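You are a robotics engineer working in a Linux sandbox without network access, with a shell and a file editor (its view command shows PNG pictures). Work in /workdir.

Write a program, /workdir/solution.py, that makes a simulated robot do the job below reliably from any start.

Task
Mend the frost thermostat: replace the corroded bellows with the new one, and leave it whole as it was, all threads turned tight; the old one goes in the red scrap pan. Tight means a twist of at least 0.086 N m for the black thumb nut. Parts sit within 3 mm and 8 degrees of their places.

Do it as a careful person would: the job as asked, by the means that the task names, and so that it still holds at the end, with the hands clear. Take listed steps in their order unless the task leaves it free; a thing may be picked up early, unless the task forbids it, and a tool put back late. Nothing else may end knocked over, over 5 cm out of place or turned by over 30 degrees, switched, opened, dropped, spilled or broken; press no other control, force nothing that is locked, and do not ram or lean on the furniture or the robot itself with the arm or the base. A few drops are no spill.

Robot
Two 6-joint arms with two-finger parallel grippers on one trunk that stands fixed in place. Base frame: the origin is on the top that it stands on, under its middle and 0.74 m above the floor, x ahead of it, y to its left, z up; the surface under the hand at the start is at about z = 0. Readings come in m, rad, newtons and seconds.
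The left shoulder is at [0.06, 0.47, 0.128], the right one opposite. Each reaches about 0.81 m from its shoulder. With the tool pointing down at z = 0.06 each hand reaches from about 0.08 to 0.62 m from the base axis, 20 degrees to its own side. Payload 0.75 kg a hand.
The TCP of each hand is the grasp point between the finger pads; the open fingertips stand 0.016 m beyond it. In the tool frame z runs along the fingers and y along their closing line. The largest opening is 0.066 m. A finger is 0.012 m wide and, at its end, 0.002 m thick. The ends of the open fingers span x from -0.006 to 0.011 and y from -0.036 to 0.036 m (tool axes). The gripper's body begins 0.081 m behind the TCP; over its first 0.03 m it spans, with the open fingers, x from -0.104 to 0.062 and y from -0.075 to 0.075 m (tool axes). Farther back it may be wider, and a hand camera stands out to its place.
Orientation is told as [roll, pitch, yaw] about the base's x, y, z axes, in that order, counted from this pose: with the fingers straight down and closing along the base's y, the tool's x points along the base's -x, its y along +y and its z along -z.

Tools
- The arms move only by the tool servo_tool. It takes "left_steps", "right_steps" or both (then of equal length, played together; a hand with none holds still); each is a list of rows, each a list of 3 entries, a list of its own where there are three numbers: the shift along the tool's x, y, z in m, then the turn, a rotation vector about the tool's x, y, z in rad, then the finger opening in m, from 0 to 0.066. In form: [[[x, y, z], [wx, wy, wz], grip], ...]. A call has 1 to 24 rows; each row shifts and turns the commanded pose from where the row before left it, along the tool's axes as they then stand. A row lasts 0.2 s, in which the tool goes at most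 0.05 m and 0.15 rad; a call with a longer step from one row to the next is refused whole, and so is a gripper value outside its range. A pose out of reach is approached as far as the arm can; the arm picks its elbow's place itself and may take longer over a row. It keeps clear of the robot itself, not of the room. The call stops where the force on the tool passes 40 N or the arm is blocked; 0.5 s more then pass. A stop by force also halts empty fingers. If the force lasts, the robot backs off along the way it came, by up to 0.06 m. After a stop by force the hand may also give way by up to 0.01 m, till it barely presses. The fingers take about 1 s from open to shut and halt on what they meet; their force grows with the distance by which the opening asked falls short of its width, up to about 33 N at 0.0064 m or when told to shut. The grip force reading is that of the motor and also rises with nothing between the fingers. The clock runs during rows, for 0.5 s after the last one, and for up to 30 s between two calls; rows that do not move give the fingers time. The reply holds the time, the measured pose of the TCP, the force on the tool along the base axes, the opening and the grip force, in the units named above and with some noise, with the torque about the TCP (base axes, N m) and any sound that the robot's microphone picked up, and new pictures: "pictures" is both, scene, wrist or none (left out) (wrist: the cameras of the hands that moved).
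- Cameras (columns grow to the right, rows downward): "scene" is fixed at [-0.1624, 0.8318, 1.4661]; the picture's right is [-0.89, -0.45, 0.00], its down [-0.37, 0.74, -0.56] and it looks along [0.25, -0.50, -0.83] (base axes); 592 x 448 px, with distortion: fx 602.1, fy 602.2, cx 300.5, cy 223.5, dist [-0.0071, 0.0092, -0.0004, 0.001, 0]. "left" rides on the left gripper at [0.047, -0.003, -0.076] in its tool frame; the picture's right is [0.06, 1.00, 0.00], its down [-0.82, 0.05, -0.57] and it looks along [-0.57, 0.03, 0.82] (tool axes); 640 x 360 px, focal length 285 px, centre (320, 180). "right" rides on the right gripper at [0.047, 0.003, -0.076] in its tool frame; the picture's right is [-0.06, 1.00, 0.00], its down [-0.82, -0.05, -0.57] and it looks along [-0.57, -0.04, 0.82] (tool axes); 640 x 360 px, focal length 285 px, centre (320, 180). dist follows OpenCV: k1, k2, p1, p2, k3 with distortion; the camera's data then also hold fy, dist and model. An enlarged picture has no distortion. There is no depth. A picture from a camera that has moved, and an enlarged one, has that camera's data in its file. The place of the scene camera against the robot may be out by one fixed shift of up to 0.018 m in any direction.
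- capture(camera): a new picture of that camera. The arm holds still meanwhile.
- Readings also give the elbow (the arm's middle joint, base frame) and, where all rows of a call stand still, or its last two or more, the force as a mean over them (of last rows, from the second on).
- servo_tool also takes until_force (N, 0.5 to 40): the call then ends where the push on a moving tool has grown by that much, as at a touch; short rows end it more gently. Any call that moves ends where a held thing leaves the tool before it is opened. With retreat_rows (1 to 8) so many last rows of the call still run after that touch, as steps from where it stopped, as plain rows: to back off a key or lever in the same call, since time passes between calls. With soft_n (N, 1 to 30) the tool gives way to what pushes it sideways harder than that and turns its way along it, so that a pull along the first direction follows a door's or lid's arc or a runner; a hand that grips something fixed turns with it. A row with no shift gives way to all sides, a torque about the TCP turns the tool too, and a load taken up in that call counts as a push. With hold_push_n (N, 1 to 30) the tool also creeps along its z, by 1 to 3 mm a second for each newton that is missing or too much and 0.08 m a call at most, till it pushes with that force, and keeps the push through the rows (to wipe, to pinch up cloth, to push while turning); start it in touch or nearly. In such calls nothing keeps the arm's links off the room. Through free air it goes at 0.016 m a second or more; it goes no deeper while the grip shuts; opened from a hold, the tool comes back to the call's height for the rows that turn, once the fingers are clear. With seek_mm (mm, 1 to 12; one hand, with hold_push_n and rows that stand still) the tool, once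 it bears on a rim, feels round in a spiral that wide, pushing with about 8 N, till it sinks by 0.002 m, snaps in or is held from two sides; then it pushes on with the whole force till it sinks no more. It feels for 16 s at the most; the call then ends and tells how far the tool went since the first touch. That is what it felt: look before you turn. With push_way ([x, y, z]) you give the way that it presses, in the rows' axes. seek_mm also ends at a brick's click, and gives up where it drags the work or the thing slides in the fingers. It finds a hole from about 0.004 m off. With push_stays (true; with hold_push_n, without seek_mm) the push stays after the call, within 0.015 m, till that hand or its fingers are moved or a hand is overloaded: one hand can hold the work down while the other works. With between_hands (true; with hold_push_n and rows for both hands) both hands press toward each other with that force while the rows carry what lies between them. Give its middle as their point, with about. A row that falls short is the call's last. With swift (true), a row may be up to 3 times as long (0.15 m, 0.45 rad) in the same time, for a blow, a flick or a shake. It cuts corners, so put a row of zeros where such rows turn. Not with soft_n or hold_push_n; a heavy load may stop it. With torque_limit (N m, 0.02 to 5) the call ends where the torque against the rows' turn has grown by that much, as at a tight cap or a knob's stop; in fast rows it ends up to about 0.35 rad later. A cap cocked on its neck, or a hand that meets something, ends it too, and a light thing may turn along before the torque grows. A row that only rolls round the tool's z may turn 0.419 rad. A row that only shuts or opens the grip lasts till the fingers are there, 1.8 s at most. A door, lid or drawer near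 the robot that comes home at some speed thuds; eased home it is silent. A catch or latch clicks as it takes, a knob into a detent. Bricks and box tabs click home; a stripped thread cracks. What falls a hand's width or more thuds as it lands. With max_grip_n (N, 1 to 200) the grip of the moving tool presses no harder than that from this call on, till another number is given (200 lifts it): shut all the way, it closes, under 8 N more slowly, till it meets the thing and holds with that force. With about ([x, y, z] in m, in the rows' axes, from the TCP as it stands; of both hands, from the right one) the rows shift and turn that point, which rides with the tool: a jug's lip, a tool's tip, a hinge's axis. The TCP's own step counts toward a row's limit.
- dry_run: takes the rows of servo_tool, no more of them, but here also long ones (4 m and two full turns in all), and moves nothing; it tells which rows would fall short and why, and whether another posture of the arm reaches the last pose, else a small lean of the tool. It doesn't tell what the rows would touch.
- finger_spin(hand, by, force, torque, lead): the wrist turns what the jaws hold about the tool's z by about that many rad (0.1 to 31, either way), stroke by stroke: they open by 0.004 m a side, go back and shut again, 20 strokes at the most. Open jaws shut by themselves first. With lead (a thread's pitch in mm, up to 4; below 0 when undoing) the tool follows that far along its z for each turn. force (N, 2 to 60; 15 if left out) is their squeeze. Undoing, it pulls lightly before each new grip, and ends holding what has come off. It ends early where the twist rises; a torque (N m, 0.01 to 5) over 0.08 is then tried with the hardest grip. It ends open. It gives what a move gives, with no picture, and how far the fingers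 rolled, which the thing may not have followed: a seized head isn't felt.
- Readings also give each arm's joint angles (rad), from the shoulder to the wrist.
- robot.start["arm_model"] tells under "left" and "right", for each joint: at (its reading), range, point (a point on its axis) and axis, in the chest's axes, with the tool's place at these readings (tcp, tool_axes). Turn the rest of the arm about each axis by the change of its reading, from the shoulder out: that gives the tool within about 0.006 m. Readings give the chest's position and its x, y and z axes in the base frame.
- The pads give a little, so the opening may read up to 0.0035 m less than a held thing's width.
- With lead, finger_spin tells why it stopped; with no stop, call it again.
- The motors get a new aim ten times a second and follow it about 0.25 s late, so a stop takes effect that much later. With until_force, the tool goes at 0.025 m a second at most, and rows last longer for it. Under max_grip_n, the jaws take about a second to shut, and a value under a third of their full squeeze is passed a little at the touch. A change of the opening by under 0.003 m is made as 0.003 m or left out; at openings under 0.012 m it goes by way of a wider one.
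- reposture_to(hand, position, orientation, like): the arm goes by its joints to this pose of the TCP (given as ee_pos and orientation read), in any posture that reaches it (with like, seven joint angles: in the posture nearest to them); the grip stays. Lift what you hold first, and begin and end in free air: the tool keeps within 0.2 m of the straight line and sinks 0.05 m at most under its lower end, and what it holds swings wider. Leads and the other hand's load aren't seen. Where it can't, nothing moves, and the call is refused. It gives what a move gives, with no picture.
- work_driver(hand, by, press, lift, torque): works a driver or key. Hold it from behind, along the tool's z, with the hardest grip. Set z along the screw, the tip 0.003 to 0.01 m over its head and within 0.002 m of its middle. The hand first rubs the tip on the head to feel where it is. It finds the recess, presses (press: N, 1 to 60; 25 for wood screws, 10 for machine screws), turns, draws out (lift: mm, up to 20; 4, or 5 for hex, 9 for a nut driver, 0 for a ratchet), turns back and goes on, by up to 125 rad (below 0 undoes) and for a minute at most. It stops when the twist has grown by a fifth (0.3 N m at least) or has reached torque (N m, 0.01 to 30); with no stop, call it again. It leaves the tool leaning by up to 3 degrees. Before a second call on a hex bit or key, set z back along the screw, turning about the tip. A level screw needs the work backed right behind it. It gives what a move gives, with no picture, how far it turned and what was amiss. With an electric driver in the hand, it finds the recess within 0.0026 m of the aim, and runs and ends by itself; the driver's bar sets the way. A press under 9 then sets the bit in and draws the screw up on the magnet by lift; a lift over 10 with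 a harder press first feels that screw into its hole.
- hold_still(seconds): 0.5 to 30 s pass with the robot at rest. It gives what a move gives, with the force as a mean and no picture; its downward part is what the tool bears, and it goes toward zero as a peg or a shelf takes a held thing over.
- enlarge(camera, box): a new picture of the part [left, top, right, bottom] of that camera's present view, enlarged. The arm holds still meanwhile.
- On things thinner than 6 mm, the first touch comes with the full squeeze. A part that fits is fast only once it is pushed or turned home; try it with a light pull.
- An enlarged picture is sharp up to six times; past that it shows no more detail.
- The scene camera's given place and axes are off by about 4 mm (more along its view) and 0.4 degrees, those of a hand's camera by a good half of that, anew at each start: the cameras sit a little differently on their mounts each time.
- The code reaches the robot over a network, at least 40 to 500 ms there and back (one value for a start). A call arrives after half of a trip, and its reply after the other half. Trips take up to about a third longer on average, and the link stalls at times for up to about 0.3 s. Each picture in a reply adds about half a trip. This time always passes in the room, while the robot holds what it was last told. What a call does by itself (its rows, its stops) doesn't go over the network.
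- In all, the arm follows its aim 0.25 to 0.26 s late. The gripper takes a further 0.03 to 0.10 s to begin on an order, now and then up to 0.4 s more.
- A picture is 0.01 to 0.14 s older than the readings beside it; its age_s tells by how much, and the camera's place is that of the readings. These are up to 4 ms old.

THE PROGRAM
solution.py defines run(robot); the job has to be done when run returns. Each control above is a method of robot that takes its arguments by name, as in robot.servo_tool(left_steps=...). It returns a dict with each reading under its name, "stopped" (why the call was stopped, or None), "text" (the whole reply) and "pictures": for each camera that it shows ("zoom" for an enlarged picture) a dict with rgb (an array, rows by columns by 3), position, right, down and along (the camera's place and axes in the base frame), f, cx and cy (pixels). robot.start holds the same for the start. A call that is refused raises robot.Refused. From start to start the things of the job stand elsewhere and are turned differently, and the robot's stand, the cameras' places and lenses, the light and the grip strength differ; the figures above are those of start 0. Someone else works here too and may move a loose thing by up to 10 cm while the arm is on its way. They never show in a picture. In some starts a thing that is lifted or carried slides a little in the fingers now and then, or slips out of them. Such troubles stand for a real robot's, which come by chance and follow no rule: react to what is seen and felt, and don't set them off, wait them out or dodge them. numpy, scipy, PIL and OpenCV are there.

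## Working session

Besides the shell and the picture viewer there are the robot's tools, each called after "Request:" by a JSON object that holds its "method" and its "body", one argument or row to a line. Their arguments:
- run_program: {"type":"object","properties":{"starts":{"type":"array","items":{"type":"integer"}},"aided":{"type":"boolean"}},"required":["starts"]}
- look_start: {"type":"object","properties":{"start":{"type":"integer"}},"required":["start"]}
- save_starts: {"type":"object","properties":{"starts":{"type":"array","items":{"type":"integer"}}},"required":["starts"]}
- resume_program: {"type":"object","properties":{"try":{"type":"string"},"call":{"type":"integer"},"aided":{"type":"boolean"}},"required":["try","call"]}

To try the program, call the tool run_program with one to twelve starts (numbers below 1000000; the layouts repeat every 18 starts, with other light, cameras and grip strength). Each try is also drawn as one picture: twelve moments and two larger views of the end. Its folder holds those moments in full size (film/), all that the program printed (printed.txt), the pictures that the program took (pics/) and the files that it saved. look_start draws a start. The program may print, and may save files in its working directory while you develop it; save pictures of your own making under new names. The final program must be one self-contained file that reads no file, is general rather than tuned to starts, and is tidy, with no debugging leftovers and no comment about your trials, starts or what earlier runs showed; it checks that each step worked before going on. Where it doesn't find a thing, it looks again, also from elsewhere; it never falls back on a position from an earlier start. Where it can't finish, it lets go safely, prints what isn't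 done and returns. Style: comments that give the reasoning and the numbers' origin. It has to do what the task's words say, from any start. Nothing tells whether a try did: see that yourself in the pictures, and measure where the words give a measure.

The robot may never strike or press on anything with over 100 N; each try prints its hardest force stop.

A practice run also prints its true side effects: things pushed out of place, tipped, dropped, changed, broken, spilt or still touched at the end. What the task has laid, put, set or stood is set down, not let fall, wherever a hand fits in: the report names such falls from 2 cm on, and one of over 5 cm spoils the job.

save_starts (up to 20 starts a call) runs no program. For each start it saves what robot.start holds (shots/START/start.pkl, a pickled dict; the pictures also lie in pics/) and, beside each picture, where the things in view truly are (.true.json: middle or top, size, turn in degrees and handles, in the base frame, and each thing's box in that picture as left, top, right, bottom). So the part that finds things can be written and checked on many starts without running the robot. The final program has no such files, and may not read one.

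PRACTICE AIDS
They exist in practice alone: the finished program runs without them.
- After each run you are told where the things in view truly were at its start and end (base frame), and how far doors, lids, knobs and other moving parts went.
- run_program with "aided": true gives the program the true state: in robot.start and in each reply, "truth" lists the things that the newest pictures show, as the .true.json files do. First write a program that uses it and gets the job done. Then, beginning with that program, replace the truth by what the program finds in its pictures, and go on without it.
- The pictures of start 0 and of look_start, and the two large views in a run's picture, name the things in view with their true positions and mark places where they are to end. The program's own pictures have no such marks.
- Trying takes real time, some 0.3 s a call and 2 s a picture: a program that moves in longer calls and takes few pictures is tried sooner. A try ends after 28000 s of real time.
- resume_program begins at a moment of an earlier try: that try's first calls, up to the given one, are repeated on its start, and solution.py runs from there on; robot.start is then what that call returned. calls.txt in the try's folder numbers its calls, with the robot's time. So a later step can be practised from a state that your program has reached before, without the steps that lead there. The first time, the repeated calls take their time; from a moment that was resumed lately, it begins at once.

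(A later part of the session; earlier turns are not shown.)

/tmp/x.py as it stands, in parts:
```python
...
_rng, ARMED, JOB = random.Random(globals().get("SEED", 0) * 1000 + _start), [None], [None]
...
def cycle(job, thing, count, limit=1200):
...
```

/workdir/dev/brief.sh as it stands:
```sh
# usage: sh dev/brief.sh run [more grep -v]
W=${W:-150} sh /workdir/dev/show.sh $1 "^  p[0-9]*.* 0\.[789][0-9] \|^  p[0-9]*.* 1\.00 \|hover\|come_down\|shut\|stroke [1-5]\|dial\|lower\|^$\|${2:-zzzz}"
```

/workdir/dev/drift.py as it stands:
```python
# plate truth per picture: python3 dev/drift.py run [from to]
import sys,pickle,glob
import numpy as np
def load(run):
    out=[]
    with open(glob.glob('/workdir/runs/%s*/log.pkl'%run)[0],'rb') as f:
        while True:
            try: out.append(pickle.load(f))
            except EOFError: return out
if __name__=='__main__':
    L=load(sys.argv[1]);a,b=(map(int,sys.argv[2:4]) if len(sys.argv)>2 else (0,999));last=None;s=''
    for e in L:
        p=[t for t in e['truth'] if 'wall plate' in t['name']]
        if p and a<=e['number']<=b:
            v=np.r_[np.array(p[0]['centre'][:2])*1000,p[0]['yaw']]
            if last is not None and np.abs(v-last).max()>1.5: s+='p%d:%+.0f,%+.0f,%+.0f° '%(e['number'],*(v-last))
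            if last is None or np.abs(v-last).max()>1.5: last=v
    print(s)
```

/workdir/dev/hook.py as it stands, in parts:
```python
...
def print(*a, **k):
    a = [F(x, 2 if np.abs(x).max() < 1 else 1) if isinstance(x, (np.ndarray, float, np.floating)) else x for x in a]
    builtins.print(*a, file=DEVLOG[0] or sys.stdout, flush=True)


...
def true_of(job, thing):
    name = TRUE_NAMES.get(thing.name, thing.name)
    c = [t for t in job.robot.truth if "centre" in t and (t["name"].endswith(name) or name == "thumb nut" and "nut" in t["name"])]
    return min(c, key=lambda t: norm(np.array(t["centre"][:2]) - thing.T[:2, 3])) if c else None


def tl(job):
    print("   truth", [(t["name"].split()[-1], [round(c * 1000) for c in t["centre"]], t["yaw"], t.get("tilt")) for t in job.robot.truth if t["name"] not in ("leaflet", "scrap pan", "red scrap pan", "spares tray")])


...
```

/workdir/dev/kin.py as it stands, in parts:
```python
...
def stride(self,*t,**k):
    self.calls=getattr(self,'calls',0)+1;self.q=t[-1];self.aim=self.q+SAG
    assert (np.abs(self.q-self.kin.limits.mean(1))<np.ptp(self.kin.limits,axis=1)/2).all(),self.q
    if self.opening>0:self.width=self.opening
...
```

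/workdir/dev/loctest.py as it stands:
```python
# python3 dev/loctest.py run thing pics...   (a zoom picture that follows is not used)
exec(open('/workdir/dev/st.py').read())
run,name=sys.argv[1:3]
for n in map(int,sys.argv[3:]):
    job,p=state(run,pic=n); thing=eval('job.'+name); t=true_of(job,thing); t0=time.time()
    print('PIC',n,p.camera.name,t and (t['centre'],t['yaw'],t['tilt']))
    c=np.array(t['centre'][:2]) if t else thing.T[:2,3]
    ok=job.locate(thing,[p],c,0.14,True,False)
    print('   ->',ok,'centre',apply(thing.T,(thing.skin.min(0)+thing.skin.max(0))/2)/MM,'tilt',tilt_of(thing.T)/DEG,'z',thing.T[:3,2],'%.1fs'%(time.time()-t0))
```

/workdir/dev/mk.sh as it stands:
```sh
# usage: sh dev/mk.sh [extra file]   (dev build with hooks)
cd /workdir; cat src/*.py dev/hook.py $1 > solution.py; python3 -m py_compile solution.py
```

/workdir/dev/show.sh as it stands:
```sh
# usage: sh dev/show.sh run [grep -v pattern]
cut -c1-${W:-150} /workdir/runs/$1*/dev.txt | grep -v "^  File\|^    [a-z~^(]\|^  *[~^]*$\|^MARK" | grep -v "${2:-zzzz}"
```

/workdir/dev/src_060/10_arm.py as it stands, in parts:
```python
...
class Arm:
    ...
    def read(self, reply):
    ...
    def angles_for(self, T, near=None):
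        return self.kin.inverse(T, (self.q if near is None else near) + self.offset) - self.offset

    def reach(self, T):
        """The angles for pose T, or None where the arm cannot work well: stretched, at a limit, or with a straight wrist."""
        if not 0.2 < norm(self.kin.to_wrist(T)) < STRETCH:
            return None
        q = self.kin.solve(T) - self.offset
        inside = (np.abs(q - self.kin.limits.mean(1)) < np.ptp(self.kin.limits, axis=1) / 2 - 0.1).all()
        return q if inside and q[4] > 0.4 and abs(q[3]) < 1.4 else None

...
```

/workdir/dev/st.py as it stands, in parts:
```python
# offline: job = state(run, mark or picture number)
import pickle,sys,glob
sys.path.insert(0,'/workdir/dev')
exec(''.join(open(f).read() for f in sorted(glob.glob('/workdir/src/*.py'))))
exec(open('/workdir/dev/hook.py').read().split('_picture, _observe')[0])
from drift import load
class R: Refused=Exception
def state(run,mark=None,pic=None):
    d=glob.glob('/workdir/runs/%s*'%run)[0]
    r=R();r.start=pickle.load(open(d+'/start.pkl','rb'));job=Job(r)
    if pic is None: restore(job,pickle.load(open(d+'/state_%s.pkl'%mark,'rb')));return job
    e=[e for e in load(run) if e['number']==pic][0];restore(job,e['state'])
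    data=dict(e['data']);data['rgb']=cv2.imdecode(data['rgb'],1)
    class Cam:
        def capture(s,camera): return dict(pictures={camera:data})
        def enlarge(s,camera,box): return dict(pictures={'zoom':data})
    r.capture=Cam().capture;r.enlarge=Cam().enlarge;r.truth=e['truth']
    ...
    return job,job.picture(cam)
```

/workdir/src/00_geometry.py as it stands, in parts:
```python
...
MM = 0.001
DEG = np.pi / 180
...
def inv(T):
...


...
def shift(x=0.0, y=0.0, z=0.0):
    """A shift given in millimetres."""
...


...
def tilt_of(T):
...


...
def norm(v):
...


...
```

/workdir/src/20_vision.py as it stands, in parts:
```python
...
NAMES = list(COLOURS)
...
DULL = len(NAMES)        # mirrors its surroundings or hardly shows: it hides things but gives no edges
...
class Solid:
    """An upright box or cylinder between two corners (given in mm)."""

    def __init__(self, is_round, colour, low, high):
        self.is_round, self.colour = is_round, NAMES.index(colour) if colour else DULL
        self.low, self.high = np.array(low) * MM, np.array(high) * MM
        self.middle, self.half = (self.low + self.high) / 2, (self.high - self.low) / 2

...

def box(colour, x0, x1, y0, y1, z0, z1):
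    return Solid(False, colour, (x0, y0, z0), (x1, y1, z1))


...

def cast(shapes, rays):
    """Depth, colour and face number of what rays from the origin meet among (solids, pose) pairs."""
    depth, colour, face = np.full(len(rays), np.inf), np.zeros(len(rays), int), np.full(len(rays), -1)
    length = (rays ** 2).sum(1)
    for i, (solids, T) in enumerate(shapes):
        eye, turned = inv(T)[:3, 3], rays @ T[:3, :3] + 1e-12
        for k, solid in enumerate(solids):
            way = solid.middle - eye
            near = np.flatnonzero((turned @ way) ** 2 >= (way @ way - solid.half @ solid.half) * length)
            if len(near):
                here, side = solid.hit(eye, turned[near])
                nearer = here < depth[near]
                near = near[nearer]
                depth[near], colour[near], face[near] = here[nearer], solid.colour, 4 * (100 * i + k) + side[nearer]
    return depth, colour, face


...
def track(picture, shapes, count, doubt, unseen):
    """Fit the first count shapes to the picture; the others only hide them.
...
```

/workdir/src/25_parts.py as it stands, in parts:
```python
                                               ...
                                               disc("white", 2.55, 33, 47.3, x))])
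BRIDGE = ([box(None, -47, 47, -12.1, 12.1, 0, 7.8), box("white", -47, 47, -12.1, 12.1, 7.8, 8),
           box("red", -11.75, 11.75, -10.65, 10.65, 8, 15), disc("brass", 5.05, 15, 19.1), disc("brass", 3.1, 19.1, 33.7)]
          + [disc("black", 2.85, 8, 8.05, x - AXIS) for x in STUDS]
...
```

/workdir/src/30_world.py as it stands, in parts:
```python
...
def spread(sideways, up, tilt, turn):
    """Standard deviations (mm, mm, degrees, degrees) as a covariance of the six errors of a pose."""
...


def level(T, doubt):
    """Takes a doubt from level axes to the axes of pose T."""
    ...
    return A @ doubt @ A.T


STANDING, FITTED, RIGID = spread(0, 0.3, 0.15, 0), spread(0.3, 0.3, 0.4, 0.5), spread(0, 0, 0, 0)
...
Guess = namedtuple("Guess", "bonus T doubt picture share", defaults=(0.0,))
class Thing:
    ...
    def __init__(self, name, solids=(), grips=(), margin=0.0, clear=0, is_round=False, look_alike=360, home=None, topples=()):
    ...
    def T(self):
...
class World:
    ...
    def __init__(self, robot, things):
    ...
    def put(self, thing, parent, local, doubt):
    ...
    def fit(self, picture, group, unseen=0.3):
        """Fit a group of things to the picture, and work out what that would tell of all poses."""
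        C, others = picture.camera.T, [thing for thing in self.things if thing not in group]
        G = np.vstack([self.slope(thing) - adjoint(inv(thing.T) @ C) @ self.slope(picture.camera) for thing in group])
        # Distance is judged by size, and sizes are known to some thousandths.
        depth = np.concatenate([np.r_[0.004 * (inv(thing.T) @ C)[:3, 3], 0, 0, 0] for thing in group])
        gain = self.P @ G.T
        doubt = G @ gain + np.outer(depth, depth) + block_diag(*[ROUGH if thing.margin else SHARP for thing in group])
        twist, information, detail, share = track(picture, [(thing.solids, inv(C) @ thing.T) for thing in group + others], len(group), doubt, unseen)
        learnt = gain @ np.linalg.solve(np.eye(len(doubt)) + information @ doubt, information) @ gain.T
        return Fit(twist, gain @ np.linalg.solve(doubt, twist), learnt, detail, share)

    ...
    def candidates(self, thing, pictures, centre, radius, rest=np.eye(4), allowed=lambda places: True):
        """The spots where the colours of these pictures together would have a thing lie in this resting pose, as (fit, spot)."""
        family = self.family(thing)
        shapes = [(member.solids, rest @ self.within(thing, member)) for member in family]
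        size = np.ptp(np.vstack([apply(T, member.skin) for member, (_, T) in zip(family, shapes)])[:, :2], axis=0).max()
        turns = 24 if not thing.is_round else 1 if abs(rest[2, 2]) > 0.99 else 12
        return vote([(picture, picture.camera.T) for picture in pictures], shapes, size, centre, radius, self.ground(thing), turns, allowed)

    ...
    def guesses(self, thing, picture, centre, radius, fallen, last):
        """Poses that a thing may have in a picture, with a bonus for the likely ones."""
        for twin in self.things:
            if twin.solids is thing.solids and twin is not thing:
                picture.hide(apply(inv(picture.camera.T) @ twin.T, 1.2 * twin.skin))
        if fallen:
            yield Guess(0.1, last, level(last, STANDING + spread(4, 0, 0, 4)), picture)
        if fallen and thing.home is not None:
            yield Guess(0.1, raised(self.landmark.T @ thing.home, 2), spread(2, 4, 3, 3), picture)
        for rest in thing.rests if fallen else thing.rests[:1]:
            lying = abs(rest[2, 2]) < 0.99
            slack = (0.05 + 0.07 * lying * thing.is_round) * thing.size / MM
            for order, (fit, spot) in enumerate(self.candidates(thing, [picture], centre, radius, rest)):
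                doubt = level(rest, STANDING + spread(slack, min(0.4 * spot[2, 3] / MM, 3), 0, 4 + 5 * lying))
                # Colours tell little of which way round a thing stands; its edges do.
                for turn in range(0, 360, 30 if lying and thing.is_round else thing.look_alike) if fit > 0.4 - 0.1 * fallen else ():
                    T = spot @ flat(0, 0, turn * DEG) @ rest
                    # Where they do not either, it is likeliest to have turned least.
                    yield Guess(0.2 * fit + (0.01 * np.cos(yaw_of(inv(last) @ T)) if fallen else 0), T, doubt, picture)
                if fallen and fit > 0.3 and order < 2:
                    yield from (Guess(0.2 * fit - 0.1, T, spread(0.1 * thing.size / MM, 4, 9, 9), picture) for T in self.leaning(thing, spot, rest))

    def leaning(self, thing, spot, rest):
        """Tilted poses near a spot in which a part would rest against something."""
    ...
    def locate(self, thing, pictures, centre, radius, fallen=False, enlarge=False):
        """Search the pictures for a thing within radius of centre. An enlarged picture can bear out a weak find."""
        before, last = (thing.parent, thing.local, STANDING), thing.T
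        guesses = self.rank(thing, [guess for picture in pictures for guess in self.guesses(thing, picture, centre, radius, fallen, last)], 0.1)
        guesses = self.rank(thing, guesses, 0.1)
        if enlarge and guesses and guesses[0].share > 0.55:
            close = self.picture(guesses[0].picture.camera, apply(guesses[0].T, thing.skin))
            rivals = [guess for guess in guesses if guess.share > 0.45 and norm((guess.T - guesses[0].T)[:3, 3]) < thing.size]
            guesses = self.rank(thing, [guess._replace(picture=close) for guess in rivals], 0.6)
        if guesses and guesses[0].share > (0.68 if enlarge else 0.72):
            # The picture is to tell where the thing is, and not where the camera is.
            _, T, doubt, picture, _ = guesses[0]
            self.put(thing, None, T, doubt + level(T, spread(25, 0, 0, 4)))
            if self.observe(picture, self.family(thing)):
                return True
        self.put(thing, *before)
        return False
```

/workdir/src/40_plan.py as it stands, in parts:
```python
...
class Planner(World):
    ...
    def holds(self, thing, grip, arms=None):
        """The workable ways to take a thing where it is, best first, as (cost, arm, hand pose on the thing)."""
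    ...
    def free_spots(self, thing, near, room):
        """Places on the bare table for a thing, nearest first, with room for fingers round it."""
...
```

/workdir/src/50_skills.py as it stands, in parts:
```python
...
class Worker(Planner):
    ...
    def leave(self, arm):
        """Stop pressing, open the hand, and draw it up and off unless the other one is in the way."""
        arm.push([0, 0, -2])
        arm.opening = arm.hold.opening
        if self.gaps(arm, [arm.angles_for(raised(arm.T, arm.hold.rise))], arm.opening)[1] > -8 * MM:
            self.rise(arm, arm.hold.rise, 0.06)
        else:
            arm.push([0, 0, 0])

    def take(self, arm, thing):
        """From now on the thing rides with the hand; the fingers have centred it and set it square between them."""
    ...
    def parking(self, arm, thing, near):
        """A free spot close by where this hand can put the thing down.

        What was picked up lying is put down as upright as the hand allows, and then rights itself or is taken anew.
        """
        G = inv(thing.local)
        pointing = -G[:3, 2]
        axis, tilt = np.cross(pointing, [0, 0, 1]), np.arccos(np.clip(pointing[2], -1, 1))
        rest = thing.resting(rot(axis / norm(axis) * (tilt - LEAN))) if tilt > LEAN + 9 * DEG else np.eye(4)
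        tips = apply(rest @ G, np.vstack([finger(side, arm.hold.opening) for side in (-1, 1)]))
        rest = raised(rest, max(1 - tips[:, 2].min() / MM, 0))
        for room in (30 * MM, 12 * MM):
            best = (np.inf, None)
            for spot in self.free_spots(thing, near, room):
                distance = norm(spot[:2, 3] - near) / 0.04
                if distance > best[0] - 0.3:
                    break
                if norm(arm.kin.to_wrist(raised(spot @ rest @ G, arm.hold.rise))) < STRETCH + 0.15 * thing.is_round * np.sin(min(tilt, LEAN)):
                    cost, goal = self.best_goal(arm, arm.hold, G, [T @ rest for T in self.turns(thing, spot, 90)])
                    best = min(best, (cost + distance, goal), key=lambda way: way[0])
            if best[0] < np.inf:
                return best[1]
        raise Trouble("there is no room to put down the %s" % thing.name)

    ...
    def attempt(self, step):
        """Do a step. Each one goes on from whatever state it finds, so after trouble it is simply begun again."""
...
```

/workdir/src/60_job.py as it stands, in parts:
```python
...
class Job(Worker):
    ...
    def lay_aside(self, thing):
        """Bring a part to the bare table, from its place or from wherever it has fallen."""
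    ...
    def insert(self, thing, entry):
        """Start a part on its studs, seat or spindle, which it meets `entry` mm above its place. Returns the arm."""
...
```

```bash
cd /workdir; python3 - <<'E'
import sys; sys.path.insert(0,'/workdir/dev'); from sub import *
sub('20','''    def __init__(self, is_round, colour, low, high):
        self.is_round, self.colour = is_round, NAMES.index(colour) if colour else DULL
''','''    def __init__(self, is_round, colour, low, high, facing=None):
        self.is_round, self.colour, self.facing = is_round, NAMES.index(colour) if colour else DULL, facing
''')
sub('20','''def box(colour, x0, x1, y0, y1, z0, z1):
    return Solid(False, colour, (x0, y0, z0), (x1, y1, z1))
''','''def box(colour, x0, x1, y0, y1, z0, z1, facing=None):
    return Solid(False, colour, (x0, y0, z0), (x1, y1, z1), facing)
''')
sub('20','''def cast(shapes, rays):''','''def lit(solids, T):
    """Bright metal is white only while it faces up."""
    return [solid for solid in solids if solid.facing is None or T[2, :3] @ solid.facing > 0.6]


def cast(shapes, rays):''')
sub('25','''BRIDGE = ([box(None, -47, 47, -12.1, 12.1, 0, 7.8), box("white", -47, 47, -12.1, 12.1, 7.8, 8),
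''','''BRIDGE = ([box(None, -47, 47, -12.1, 12.1, 0, 7.8), box("white", -47, 47, -12.1, 12.1, 7.8, 8, (0, 0, 1)),
           box("white", -47, 47, 12.1, 12.2, 0, 8, (0, 1, 0)), box("white", -47, 47, -12.2, -12.1, 0, 8, (0, -1, 0)),
''')
sub('30','''[(thing.solids, inv(C) @ thing.T) for thing in group + others], len(group), doubt, unseen)''','''shapes, len(group), doubt, unseen)''')
sub('30','''        twist, information, detail, share = track(''','''        shapes = [(lit(thing.solids, thing.T), inv(C) @ thing.T) for thing in group + others]
        twist, information, detail, share = track(''')
sub('30','''shapes = [(member.solids, rest @ self.within''','''shapes = [(lit(member.solids, rest), rest @ self.within''')
sub('30','''                    yield from (Guess(0.2 * fit - 0.1, T, spread(0.1 * thing.size / MM, 4, 9, 9), picture) for T in self.leaning(thing, spot, rest))
''','''                    for T in self.leaning(thing, spot, rest):
                        yield Guess(0.2 * fit - 0.08 - 2 * T[2, 3], T, level(T, spread(0.1 * thing.size / MM, 3, 9, 9)), picture)
''')
sub('30','''guesses[0].share > 0.55:''','''guesses[0].share > 0.47:''')
sub('30','''guess.share > 0.45 and norm''','''guess.share > 0.4 and norm''')
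E
export OMP_NUM_THREADS=1; python3 dev/loctest.py 060_start122 bridge 32 33 35 37 38 39 40 41 42 50 51 52 53 54 55 56 57 2>&1 | cut -c1-220
```

```text
PIC 32 left ([0.179, -0.011, 0.018], -68.0, 0)
     rank bridge 1.15 0.90 b0.18 t0 182,-11,0 | 1.15 0.92 b0.16 t0 182,-11,0 | 0.42 0.35 b0.06 t109 173,-8,15 14
     rank bridge 1.15 0.90 b0.18 t0 182,-11,0 | 1.15 0.92 b0.16 t0 182,-11,0 | 0.42 0.30 b0.10 t2 283,67,27 8
   -> True centre 181.5,-11.0,16.9 tilt 0.04 z 0.00,-0.00,1.00 1.2s
PIC 33 left ([0.179, -0.011, 0.018], -68.0, 0)
     rank bridge 1.16 0.91 b0.18 t0 182,-11,0 | 1.15 0.92 b0.16 t0 182,-11,0 | 0.39 0.33 b0.06 t109 178,-19,15 14
     rank bridge 1.16 0.91 b0.18 t0 182,-11,0 | 1.15 0.92 b0.16 t0 182,-11,0 | 0.41 0.29 b0.10 t1 283,68,27 8
   -> True centre 181.7,-11.1,17.0 tilt 0.06 z 0.00,-0.00,1.00 1.1s
PIC 35 left ([0.184, 0.002, 0.018], -73.0, 0)
     rank bridge 1.04 0.86 b0.14 t0 187,1,-0 | 1.02 0.86 b0.12 t0 187,1,-0 | 0.31 0.19 b0.10 t1 286,63,32 4
     rank bridge 1.04 0.86 b0.14 t0 187,0,-0 | 1.02 0.86 b0.12 t0 187,0,-0 | 0.42 0.31 b0.10 t1 285,63,29 4
   -> True centre 187.1,0.4,16.8 tilt 0.02 z -0.00,0.00,1.00 0.4s
PIC 37 left ([0.184, 0.002, 0.018], -73.0, 0)
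     rank bridge 1.16 0.92 b0.17 t0 187,1,0 | 1.14 0.92 b0.15 t0 187,1,0 | 0.37 0.29 b0.07 t109 179,5,15 10
     rank bridge 1.16 0.92 b0.17 t0 187,1,0 | 1.14 0.92 b0.15 t0 187,1,0 | 0.34 0.22 b0.10 t2 284,67,28 8
   -> True centre 187.0,1.0,16.9 tilt 0.05 z 0.00,-0.00,1.00 0.9s
PIC 38 left ([0.207, 0.03, 0.012], -117.0, 90)
     rank bridge 1.06 0.85 b0.15 t90 226,22,12 | 0.70 0.65 b-0.01 t111 225,21,32 | 0.69 0.53 b0.10 t109 230,23,15 76
     rank bridge 1.06 0.85 b0.15 t90 226,22,12 | 0.67 0.61 b-0.01 t111 226,21,31 | 0.66 0.49 b0.10 t109 230,23,15 8
   -> True centre 210.7,29.4,12.3 tilt 90.0 z -0.89,0.46,0.00 2.3s
PIC 39 right ([0.207, 0.03, 0.012], -117.0, 90)
     rank bridge 1.05 0.86 b0.14 t90 225,20,12 | 0.66 0.59 b-0.01 t111 227,19,33 | 0.59 0.50 b0.04 t71 220,19,9 28
     rank bridge 1.05 0.86 b0.14 t90 225,21,12 | 0.73 0.66 b-0.01 t108 227,18,33 | 0.65 0.60 b-0.00 t84 218,13,29 8
   -> True centre 210.4,28.9,12.2 tilt 90.0 z -0.89,0.46,-0.00 1.2s
PIC 40 scene ([0.207, 0.03, 0.012], -117.0, 90)
     rank bridge 0.65 0.64 b-0.03 t68 214,14,29 | 0.57 0.54 b0.01 t75 222,19,12 | 0.54 0.49 b0.01 t56 219,21,10 46
     rank bridge 0.70 0.70 b-0.03 t73 214,14,29 | 0.69 0.65 b0.01 t78 221,17,12 | 0.58 0.44 b0.08 t109 201,31,15 8
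   -> False centre 199.7,-2.2,16.9 tilt 0.00 z 0.0,0.0,1.0 0.9s
PIC 41 right ([0.207, 0.03, 0.012], -117.0, 90)
     rank bridge 0.96 0.87 b0.00 t89 226,20,13 | 0.80 0.63 b0.11 t109 229,19,15 | 0.67 0.62 b-0.03 t99 232,20,26 15
     rank bridge 0.96 0.87 b0.00 t89 226,21,13 | 0.84 0.67 b0.11 t109 230,19,15 | 0.73 0.71 b-0.05 t96 233,16,37 8
   -> True centre 210.5,28.2,13.1 tilt 88.9 z -0.89,0.45,0.02 0.7s
PIC 42 right ([0.207, 0.03, 0.012], -117.0, 90)
     rank bridge 1.11 0.93 b0.10 t90 226,22,12 | 0.19 0.07 b0.10 t4 284,64,36 2
     rank bridge 1.11 0.93 b0.10 t90 226,22,12 | 0.19 0.07 b0.10 t6 282,64,36 2
   -> True centre 210.9,29.8,12.0 tilt 90.0 z -0.89,0.46,0.00 0.4s
PIC 50 left ([0.206, 0.03, 0.012], -117.0, 90)
   -> False centre 211.7,28.8,12.1 tilt 90.0 z -0.89,0.45,0.00 0.3s
PIC 51 left ([0.206, 0.03, 0.012], -117.0, 90)
     rank bridge 1.10 0.87 b0.15 t90 224,20,12 | 0.81 0.73 b0.01 t96 223,20,24 | 0.79 0.73 b0.03 t104 227,19,14 20
     rank bridge 1.10 0.87 b0.15 t90 225,20,12 | 0.69 0.61 b0.01 t94 223,20,22 | 0.67 0.66 b-0.00 t102 225,22,30 8
   -> True centre 209.7,28.1,12.2 tilt 90.0 z -0.89,0.46,-0.00 1.1s
PIC 52 left ([0.206, 0.03, 0.012], -117.0, 90)
   -> False centre 204.3,-98.0,12.1 tilt 90.0 z 0.85,0.52,0.00 0.3s
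PIC 53 scene ([0.206, 0.03, 0.012], -117.0, 90)
     rank bridge 0.75 0.73 b-0.02 t70 214,14,29 | 0.70 0.65 b0.02 t76 221,17,12 | 0.68 0.63 b-0.00 t78 219,16,21 46
     rank bridge 0.72 0.69 b-0.02 t74 214,13,29 | 0.70 0.64 b0.02 t78 221,16,12 | 0.69 0.64 b-0.00 t80 219,16,21 8
   -> False centre 211.7,28.8,12.1 tilt 90.0 z -0.89,0.45,0.00 0.9s
PIC 54 left ([0.206, 0.03, 0.012], -117.0, 90)
     rank bridge 0.88 0.71 b0.10 t90 225,20,12 | 0.69 0.67 b-0.06 t102 229,22,24 | 0.58 0.62 b-0.08 t78 229,30,30 61
     rank bridge 0.89 0.71 b0.10 t90 225,20,12 | 0.74 0.72 b-0.06 t98 229,22,24 | 0.64 0.50 b0.07 t109 228,18,15 8
   -> False centre 211.7,28.8,12.1 tilt 90.0 z -0.89,0.45,0.00 1.4s
PIC 55 left ([0.206, 0.03, 0.012], -117.0, 90)
     rank bridge 0.77 0.60 b0.10 t90 225,21,12 | 0.20 0.09 b0.10 t1 288,64,32 2
     rank bridge 0.77 0.60 b0.10 t90 225,21,12 | 0.33 0.22 b0.10 t2 289,66,31 2
   -> False centre 211.7,28.8,12.1 tilt 90.0 z -0.89,0.45,0.00 0.3s
PIC 56 left ([0.206, 0.03, 0.012], -117.0, 90)
     rank bridge 0.95 0.74 b0.14 t90 225,21,12 | 0.80 0.65 b0.09 t109 227,19,15 | 0.77 0.77 b-0.05 t117 225,26,25 36
     rank bridge 0.95 0.74 b0.14 t90 225,21,12 | 0.85 0.70 b0.09 t109 227,18,15 | 0.81 0.78 b-0.01 t109 221,30,33 8
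   -> True centre 209.9,29.4,12.2 tilt 90.0 z -0.88,0.47,-0.00 1.3s
PIC 57 left ([0.206, 0.03, 0.012], -117.0, 90)
     rank bridge 1.11 0.89 b0.15 t90 224,21,12 | 1.00 0.82 b0.11 t109 228,19,15 | 0.82 0.73 b0.02 t94 223,20,20 37
     rank bridge 1.11 0.89 b0.15 t90 225,21,12 | 1.00 0.82 b0.11 t109 227,18,15 | 0.79 0.73 b-0.03 t124 229,17,18 8
   -> True centre 209.7,28.5,12.2 tilt 90.0 z -0.88,0.47,-0.00 1.6s
```

```bash
cd /workdir; cat > dev/holdtest2.py <<'E'
exec(open('/workdir/dev/st.py').read())
def report(job,thing):
    for k,grip in enumerate(thing.grips+[g.narrow for g in thing.grips]):
        t0=time.time(); ways=job.holds(thing,grip); line='grip %d: %d ways %.1fs'%(k,len(ways),time.time()-t0)
        if ways:
            cost,arm,G=ways[0]; T=thing.T@G
            before=(thing.parent,thing.local,STANDING); q=arm.q; arm.q=arm.reach(T); arm.hold=grip; job.take(arm,thing); t0=time.time()
            try:
                goal=job.parking(arm,thing,thing.T[:2,3]); line+=' cost %.1f %s handtilt %.0f -> set at tilt %.0f, %.0f mm away, %.1fs'%(cost,arm.name,np.arccos(-T[2,2])/DEG,tilt_of(goal)/DEG,norm((goal-thing.T)[:2,3])/MM,time.time()-t0)
            except Trouble as e: line+=' '+str(e)
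            arm.q=q; job.put(thing,*before)
        print(line)
if __name__=='__main__':
  for name,n in (('bridge',42),('new',79),('nuts[0]',17)):
    job,p=state('060_start122',pic=n); thing=eval('job.'+name); t=true_of(job,thing)
    print(name,job.locate(thing,[p],np.array(t['centre'][:2]),0.1,True,False)); report(job,thing)
E
OMP_NUM_THREADS=1 python3 dev/holdtest2.py 2>&1 | grep -v rank
```

```text
bridge True
grip 0: 0 ways 0.1s
grip 1: 12 ways 0.1s cost 10.7 right handtilt 0 -> set at tilt 50, 61 mm away, 2.7s
grip 2: 0 ways 0.4s
grip 3: 74 ways 0.6s cost 2.0 left handtilt 20 -> set at tilt 50, 88 mm away, 2.5s
new True
grip 0: 0 ways 0.3s
grip 1: 6 ways 0.0s cost 0.7 left handtilt 15 -> set at tilt 50, 70 mm away, 1.0s
grip 2: 0 ways 0.9s
grip 3: 36 ways 0.3s cost 0.7 left handtilt 15 -> set at tilt 50, 70 mm away, 1.1s
nuts[0] True
grip 0: 17 ways 0.2s cost 11.4 right handtilt 38 -> set at tilt 12, 30 mm away, 0.3s
grip 1: 16 ways 0.1s cost 1.3 right handtilt 15 -> set at tilt 50, 32 mm away, 3.0s
grip 2: 48 ways 0.6s cost 11.8 right handtilt 38 -> set at tilt 12, 30 mm away, 0.3s
grip 3: 142 ways 0.7s cost 1.3 right handtilt 15 -> set at tilt 50, 73 mm away, 3.1s
```

```bash
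cd /workdir; python3 - <<'E'
import sys; sys.path.insert(0,'/workdir/dev'); from sub import *
sub('50','''        arm.opening = arm.hold.opening
        if self.gaps''','''        arm.opening = arm.hold.opening
        if arm.hold.centre:      # a finger may lie under the part, and would tip it over again
            arm.stride(arm.angles_for(arm.T @ shift(z=-20)), speed=0.03)
        if self.gaps''')
sub('50','''            best = (np.inf, None)
            for spot in self.free_spots(thing, near, room):
                distance = norm(spot[:2, 3] - near) / 0.04
                if distance > best[0] - 0.3:
''','''            best = (np.inf, None)
            for spot in self.free_spots(thing, near, room):
                distance = norm(spot[:2, 3] - near) / 0.04
                if distance > best[0] - 0.3 - 3 * bool(arm.hold.centre):
''')
E
cat > dev/s1.py <<'E'
RESUME, FIRST, LAST = ("059_start122", "6"), 6, 6
def extra(job):
    for prepare, thing, count in ((lambda: job.lay_aside(job.bridge), job.bridge, 5), (job.scrap_old, job.new, 5)):
        try:
            if prepare: job.attempt(prepare)
            cycle(job, thing, count, 500)
        except Trouble as trouble:
            ARMED[0] = None; print("CYCLE FAILED", thing.name, trouble); job.attempt(job.stand_down); job.lost = []
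    job.robot.capture(camera="scene"); tl(job)
E
(echo SEED=1; cat dev/stress.py dev/s1.py) > /tmp/x.py; sh dev/mk.sh /tmp/x.py
```

```text
(no output)
```

Request:
{"method": "resume_program", "body": {
  "try": "059_start122",
  "call": 306,
  "aided": true
}}

```text
start 122: the program ran to its end; ended at 1391 s after 309 calls; force stops 0; side effects: none; picture: runs/061_start122/film.png
truly, at the start (base frame, m): thermostat wall plate middle [0.287, 0.075, 0.025], turned -112.0 degrees; new bellows middle [0.076, 0.241, 0.015], turned -69.0 degrees; vented cover middle [0.287, 0.075, 0.034], turned -112.0 degrees; temperature knob middle [0.284, 0.067, 0.067], turned -112.0 degrees; red scrap pan top [0.14, -0.17, 0.004], turned -90.0 degrees; leaflet middle [0.529, 0.179, 0.133], turned -92.0 degrees; scrap pan middle [0.14, -0.17, 0.015], turned -90.0 degrees; spares tray middle [0.076, 0.241, 0.012], turned -69.0 degrees
truly, at the end (base frame, m): thermostat wall plate middle [0.286, 0.073, 0.025], turned -112.0 degrees; new bellows middle [0.371, -0.015, 0.011], turned -159.0 degrees; switch bridge middle [0.341, 0.184, 0.018], turned 173.0 degrees; black thumb nut middle [0.395, 0.098, 0.005], turned -139.0 degrees; black thumb nut middle [0.238, -0.017, 0.005], turned -106.0 degrees; vented cover middle [0.208, 0.121, 0.024], turned -106.0 degrees; temperature knob middle [0.361, 0.025, 0.01], turned -113.0 degrees; corroded bellows middle [0.146, -0.169, 0.015], turned 0.0 degrees; red scrap pan top [0.14, -0.17, 0.004], turned -90.0 degrees; spares tray middle [0.076, 0.241, 0.012], turned -69.0 degrees; scrap pan middle [0.14, -0.17, 0.015], turned -90.0 degrees; leaflet middle [0.529, 0.179, 0.133], turned -92.0 degrees
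```

```bash
cd /workdir; W=200 sh dev/brief.sh 061_start122 "rank" | head -120
```

```text
   DROP bridge from -71.8,12.7,64.7 -> at 329,166,18 on plate -102,-2,18 yaw 167.0 tilt 0 z [0.0, 0.035]
   TROUBLE something has slipped from the left hand
  p6 c333 l bridge FAIL 0.10 n=283 d=0.0,0.0,-0.0 0.0 e 4,-2,-0 -1
CYCLE bridge 0 in tries 1  real 64
   DROP bridge from -53.5,14.5,65.6 -> at 358,93,18 on plate -47,54,18 yaw -88.0 tilt 0 z [0.0, 0.035]
   TROUBLE something has slipped from the left hand
  p11 c352 l bridge FAIL 0.11 n=456 d=0.0,0.0,-0.0 0.0 e 4,-3,-0 -1
CYCLE bridge 0 out tries 1  real 78
   DROP bridge from -5.6,1.4,63.0 -> at 349,104,21 on plate -53,41,21 yaw -102.0 tilt 30 z [0.0, 0.042]
   TROUBLE something has slipped from the left hand
  p20 c388 l bridge FAIL 0.21 n=202 d=-0.0,-0.0,0.0 0.0 e -8,0,12 180
  p20 c388 l bridge FAIL 0.19 n=201 d=-0.0,-0.0,0.0 0.0 e -8,0,12 180
   TROUBLE the bridge is not where it was
CYCLE bridge 1 in tries 2  real 88
   DROP bridge from -12.9,6.3,66.1 -> at 283,65,51 on plate 9,-4,51 yaw 67.0 tilt 0 z [0.033, 0.068]
   TROUBLE something has slipped from the left hand
CYCLE bridge 1 out tries 1  real 60
   DROP bridge from -32.2,8.3,65.3 -> at 316,180,12 on plate -111,-18,12 yaw -41.0 tilt 90 z [0.0, 0.024]
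   TROUBLE something has slipped from the left hand
CYCLE bridge 2 in tries 1  real 135
   DROP bridge from -110.4,14.9,64.1 -> at 339,164,12 on plate -105,9,12 yaw 128.0 tilt 90 z [0.0, 0.024]
   TROUBLE something has slipped from the left hand
  p39 c469 l bridge FAIL 0.55 n=499 d=0.0,0.0,-0.0 0.0 e -8,-13,12 -1
  p48 c483 l bridge FAIL 0.11 n=389 d=0.0,0.0,-0.0 0.0 e -7,-14,12 -1
  p51 c488 l bridge 0.65 n=193 d=0.5,0.1,-0.7 0.1 e -9,-13,12 -1
CYCLE bridge 2 out tries 1  real 116
   DROP new bellows from 7.5,-70.7,58.7 -> at 78,240,32 on plate -74,-262,31 yaw -69.0 tilt 0 z [0.022, 0.043]
   TROUBLE something has slipped from the left hand
CYCLE new bellows 0 in tries 1  real 212
   DROP new bellows from 98.8,55.3,57.3 -> at 366,-24,11 on plate 55,107,11 yaw -161.0 tilt 180 z [0.0, 0.021]
   TROUBLE something has slipped from the right hand
CYCLE new bellows 0 out tries 1  real 22
   DROP new bellows from 67.9,95.7,78.6 -> at 371,-15,11 on plate 45,108,11 yaw -159.0 tilt 180 z [0.0, 0.021]
   TROUBLE something has slipped from the right hand
   TROUBLE no hand can get at the new bellows
   TROUBLE no hand can get at the new bellows
CYCLE FAILED new bellows no hand can get at the new bellows
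   truth [('plate', [286, 73, 25], -112.0, 0), ('bellows', [371, -15, 11], -159.0, 180), ('bridge', [341, 184, 18], 173.0, 0), ('nut', [395, 98, 5], -139.0, 0), ('nut', [238, -17, 5], -106.0, 0), ('co
END calls 615 pictures 84 real 960
```

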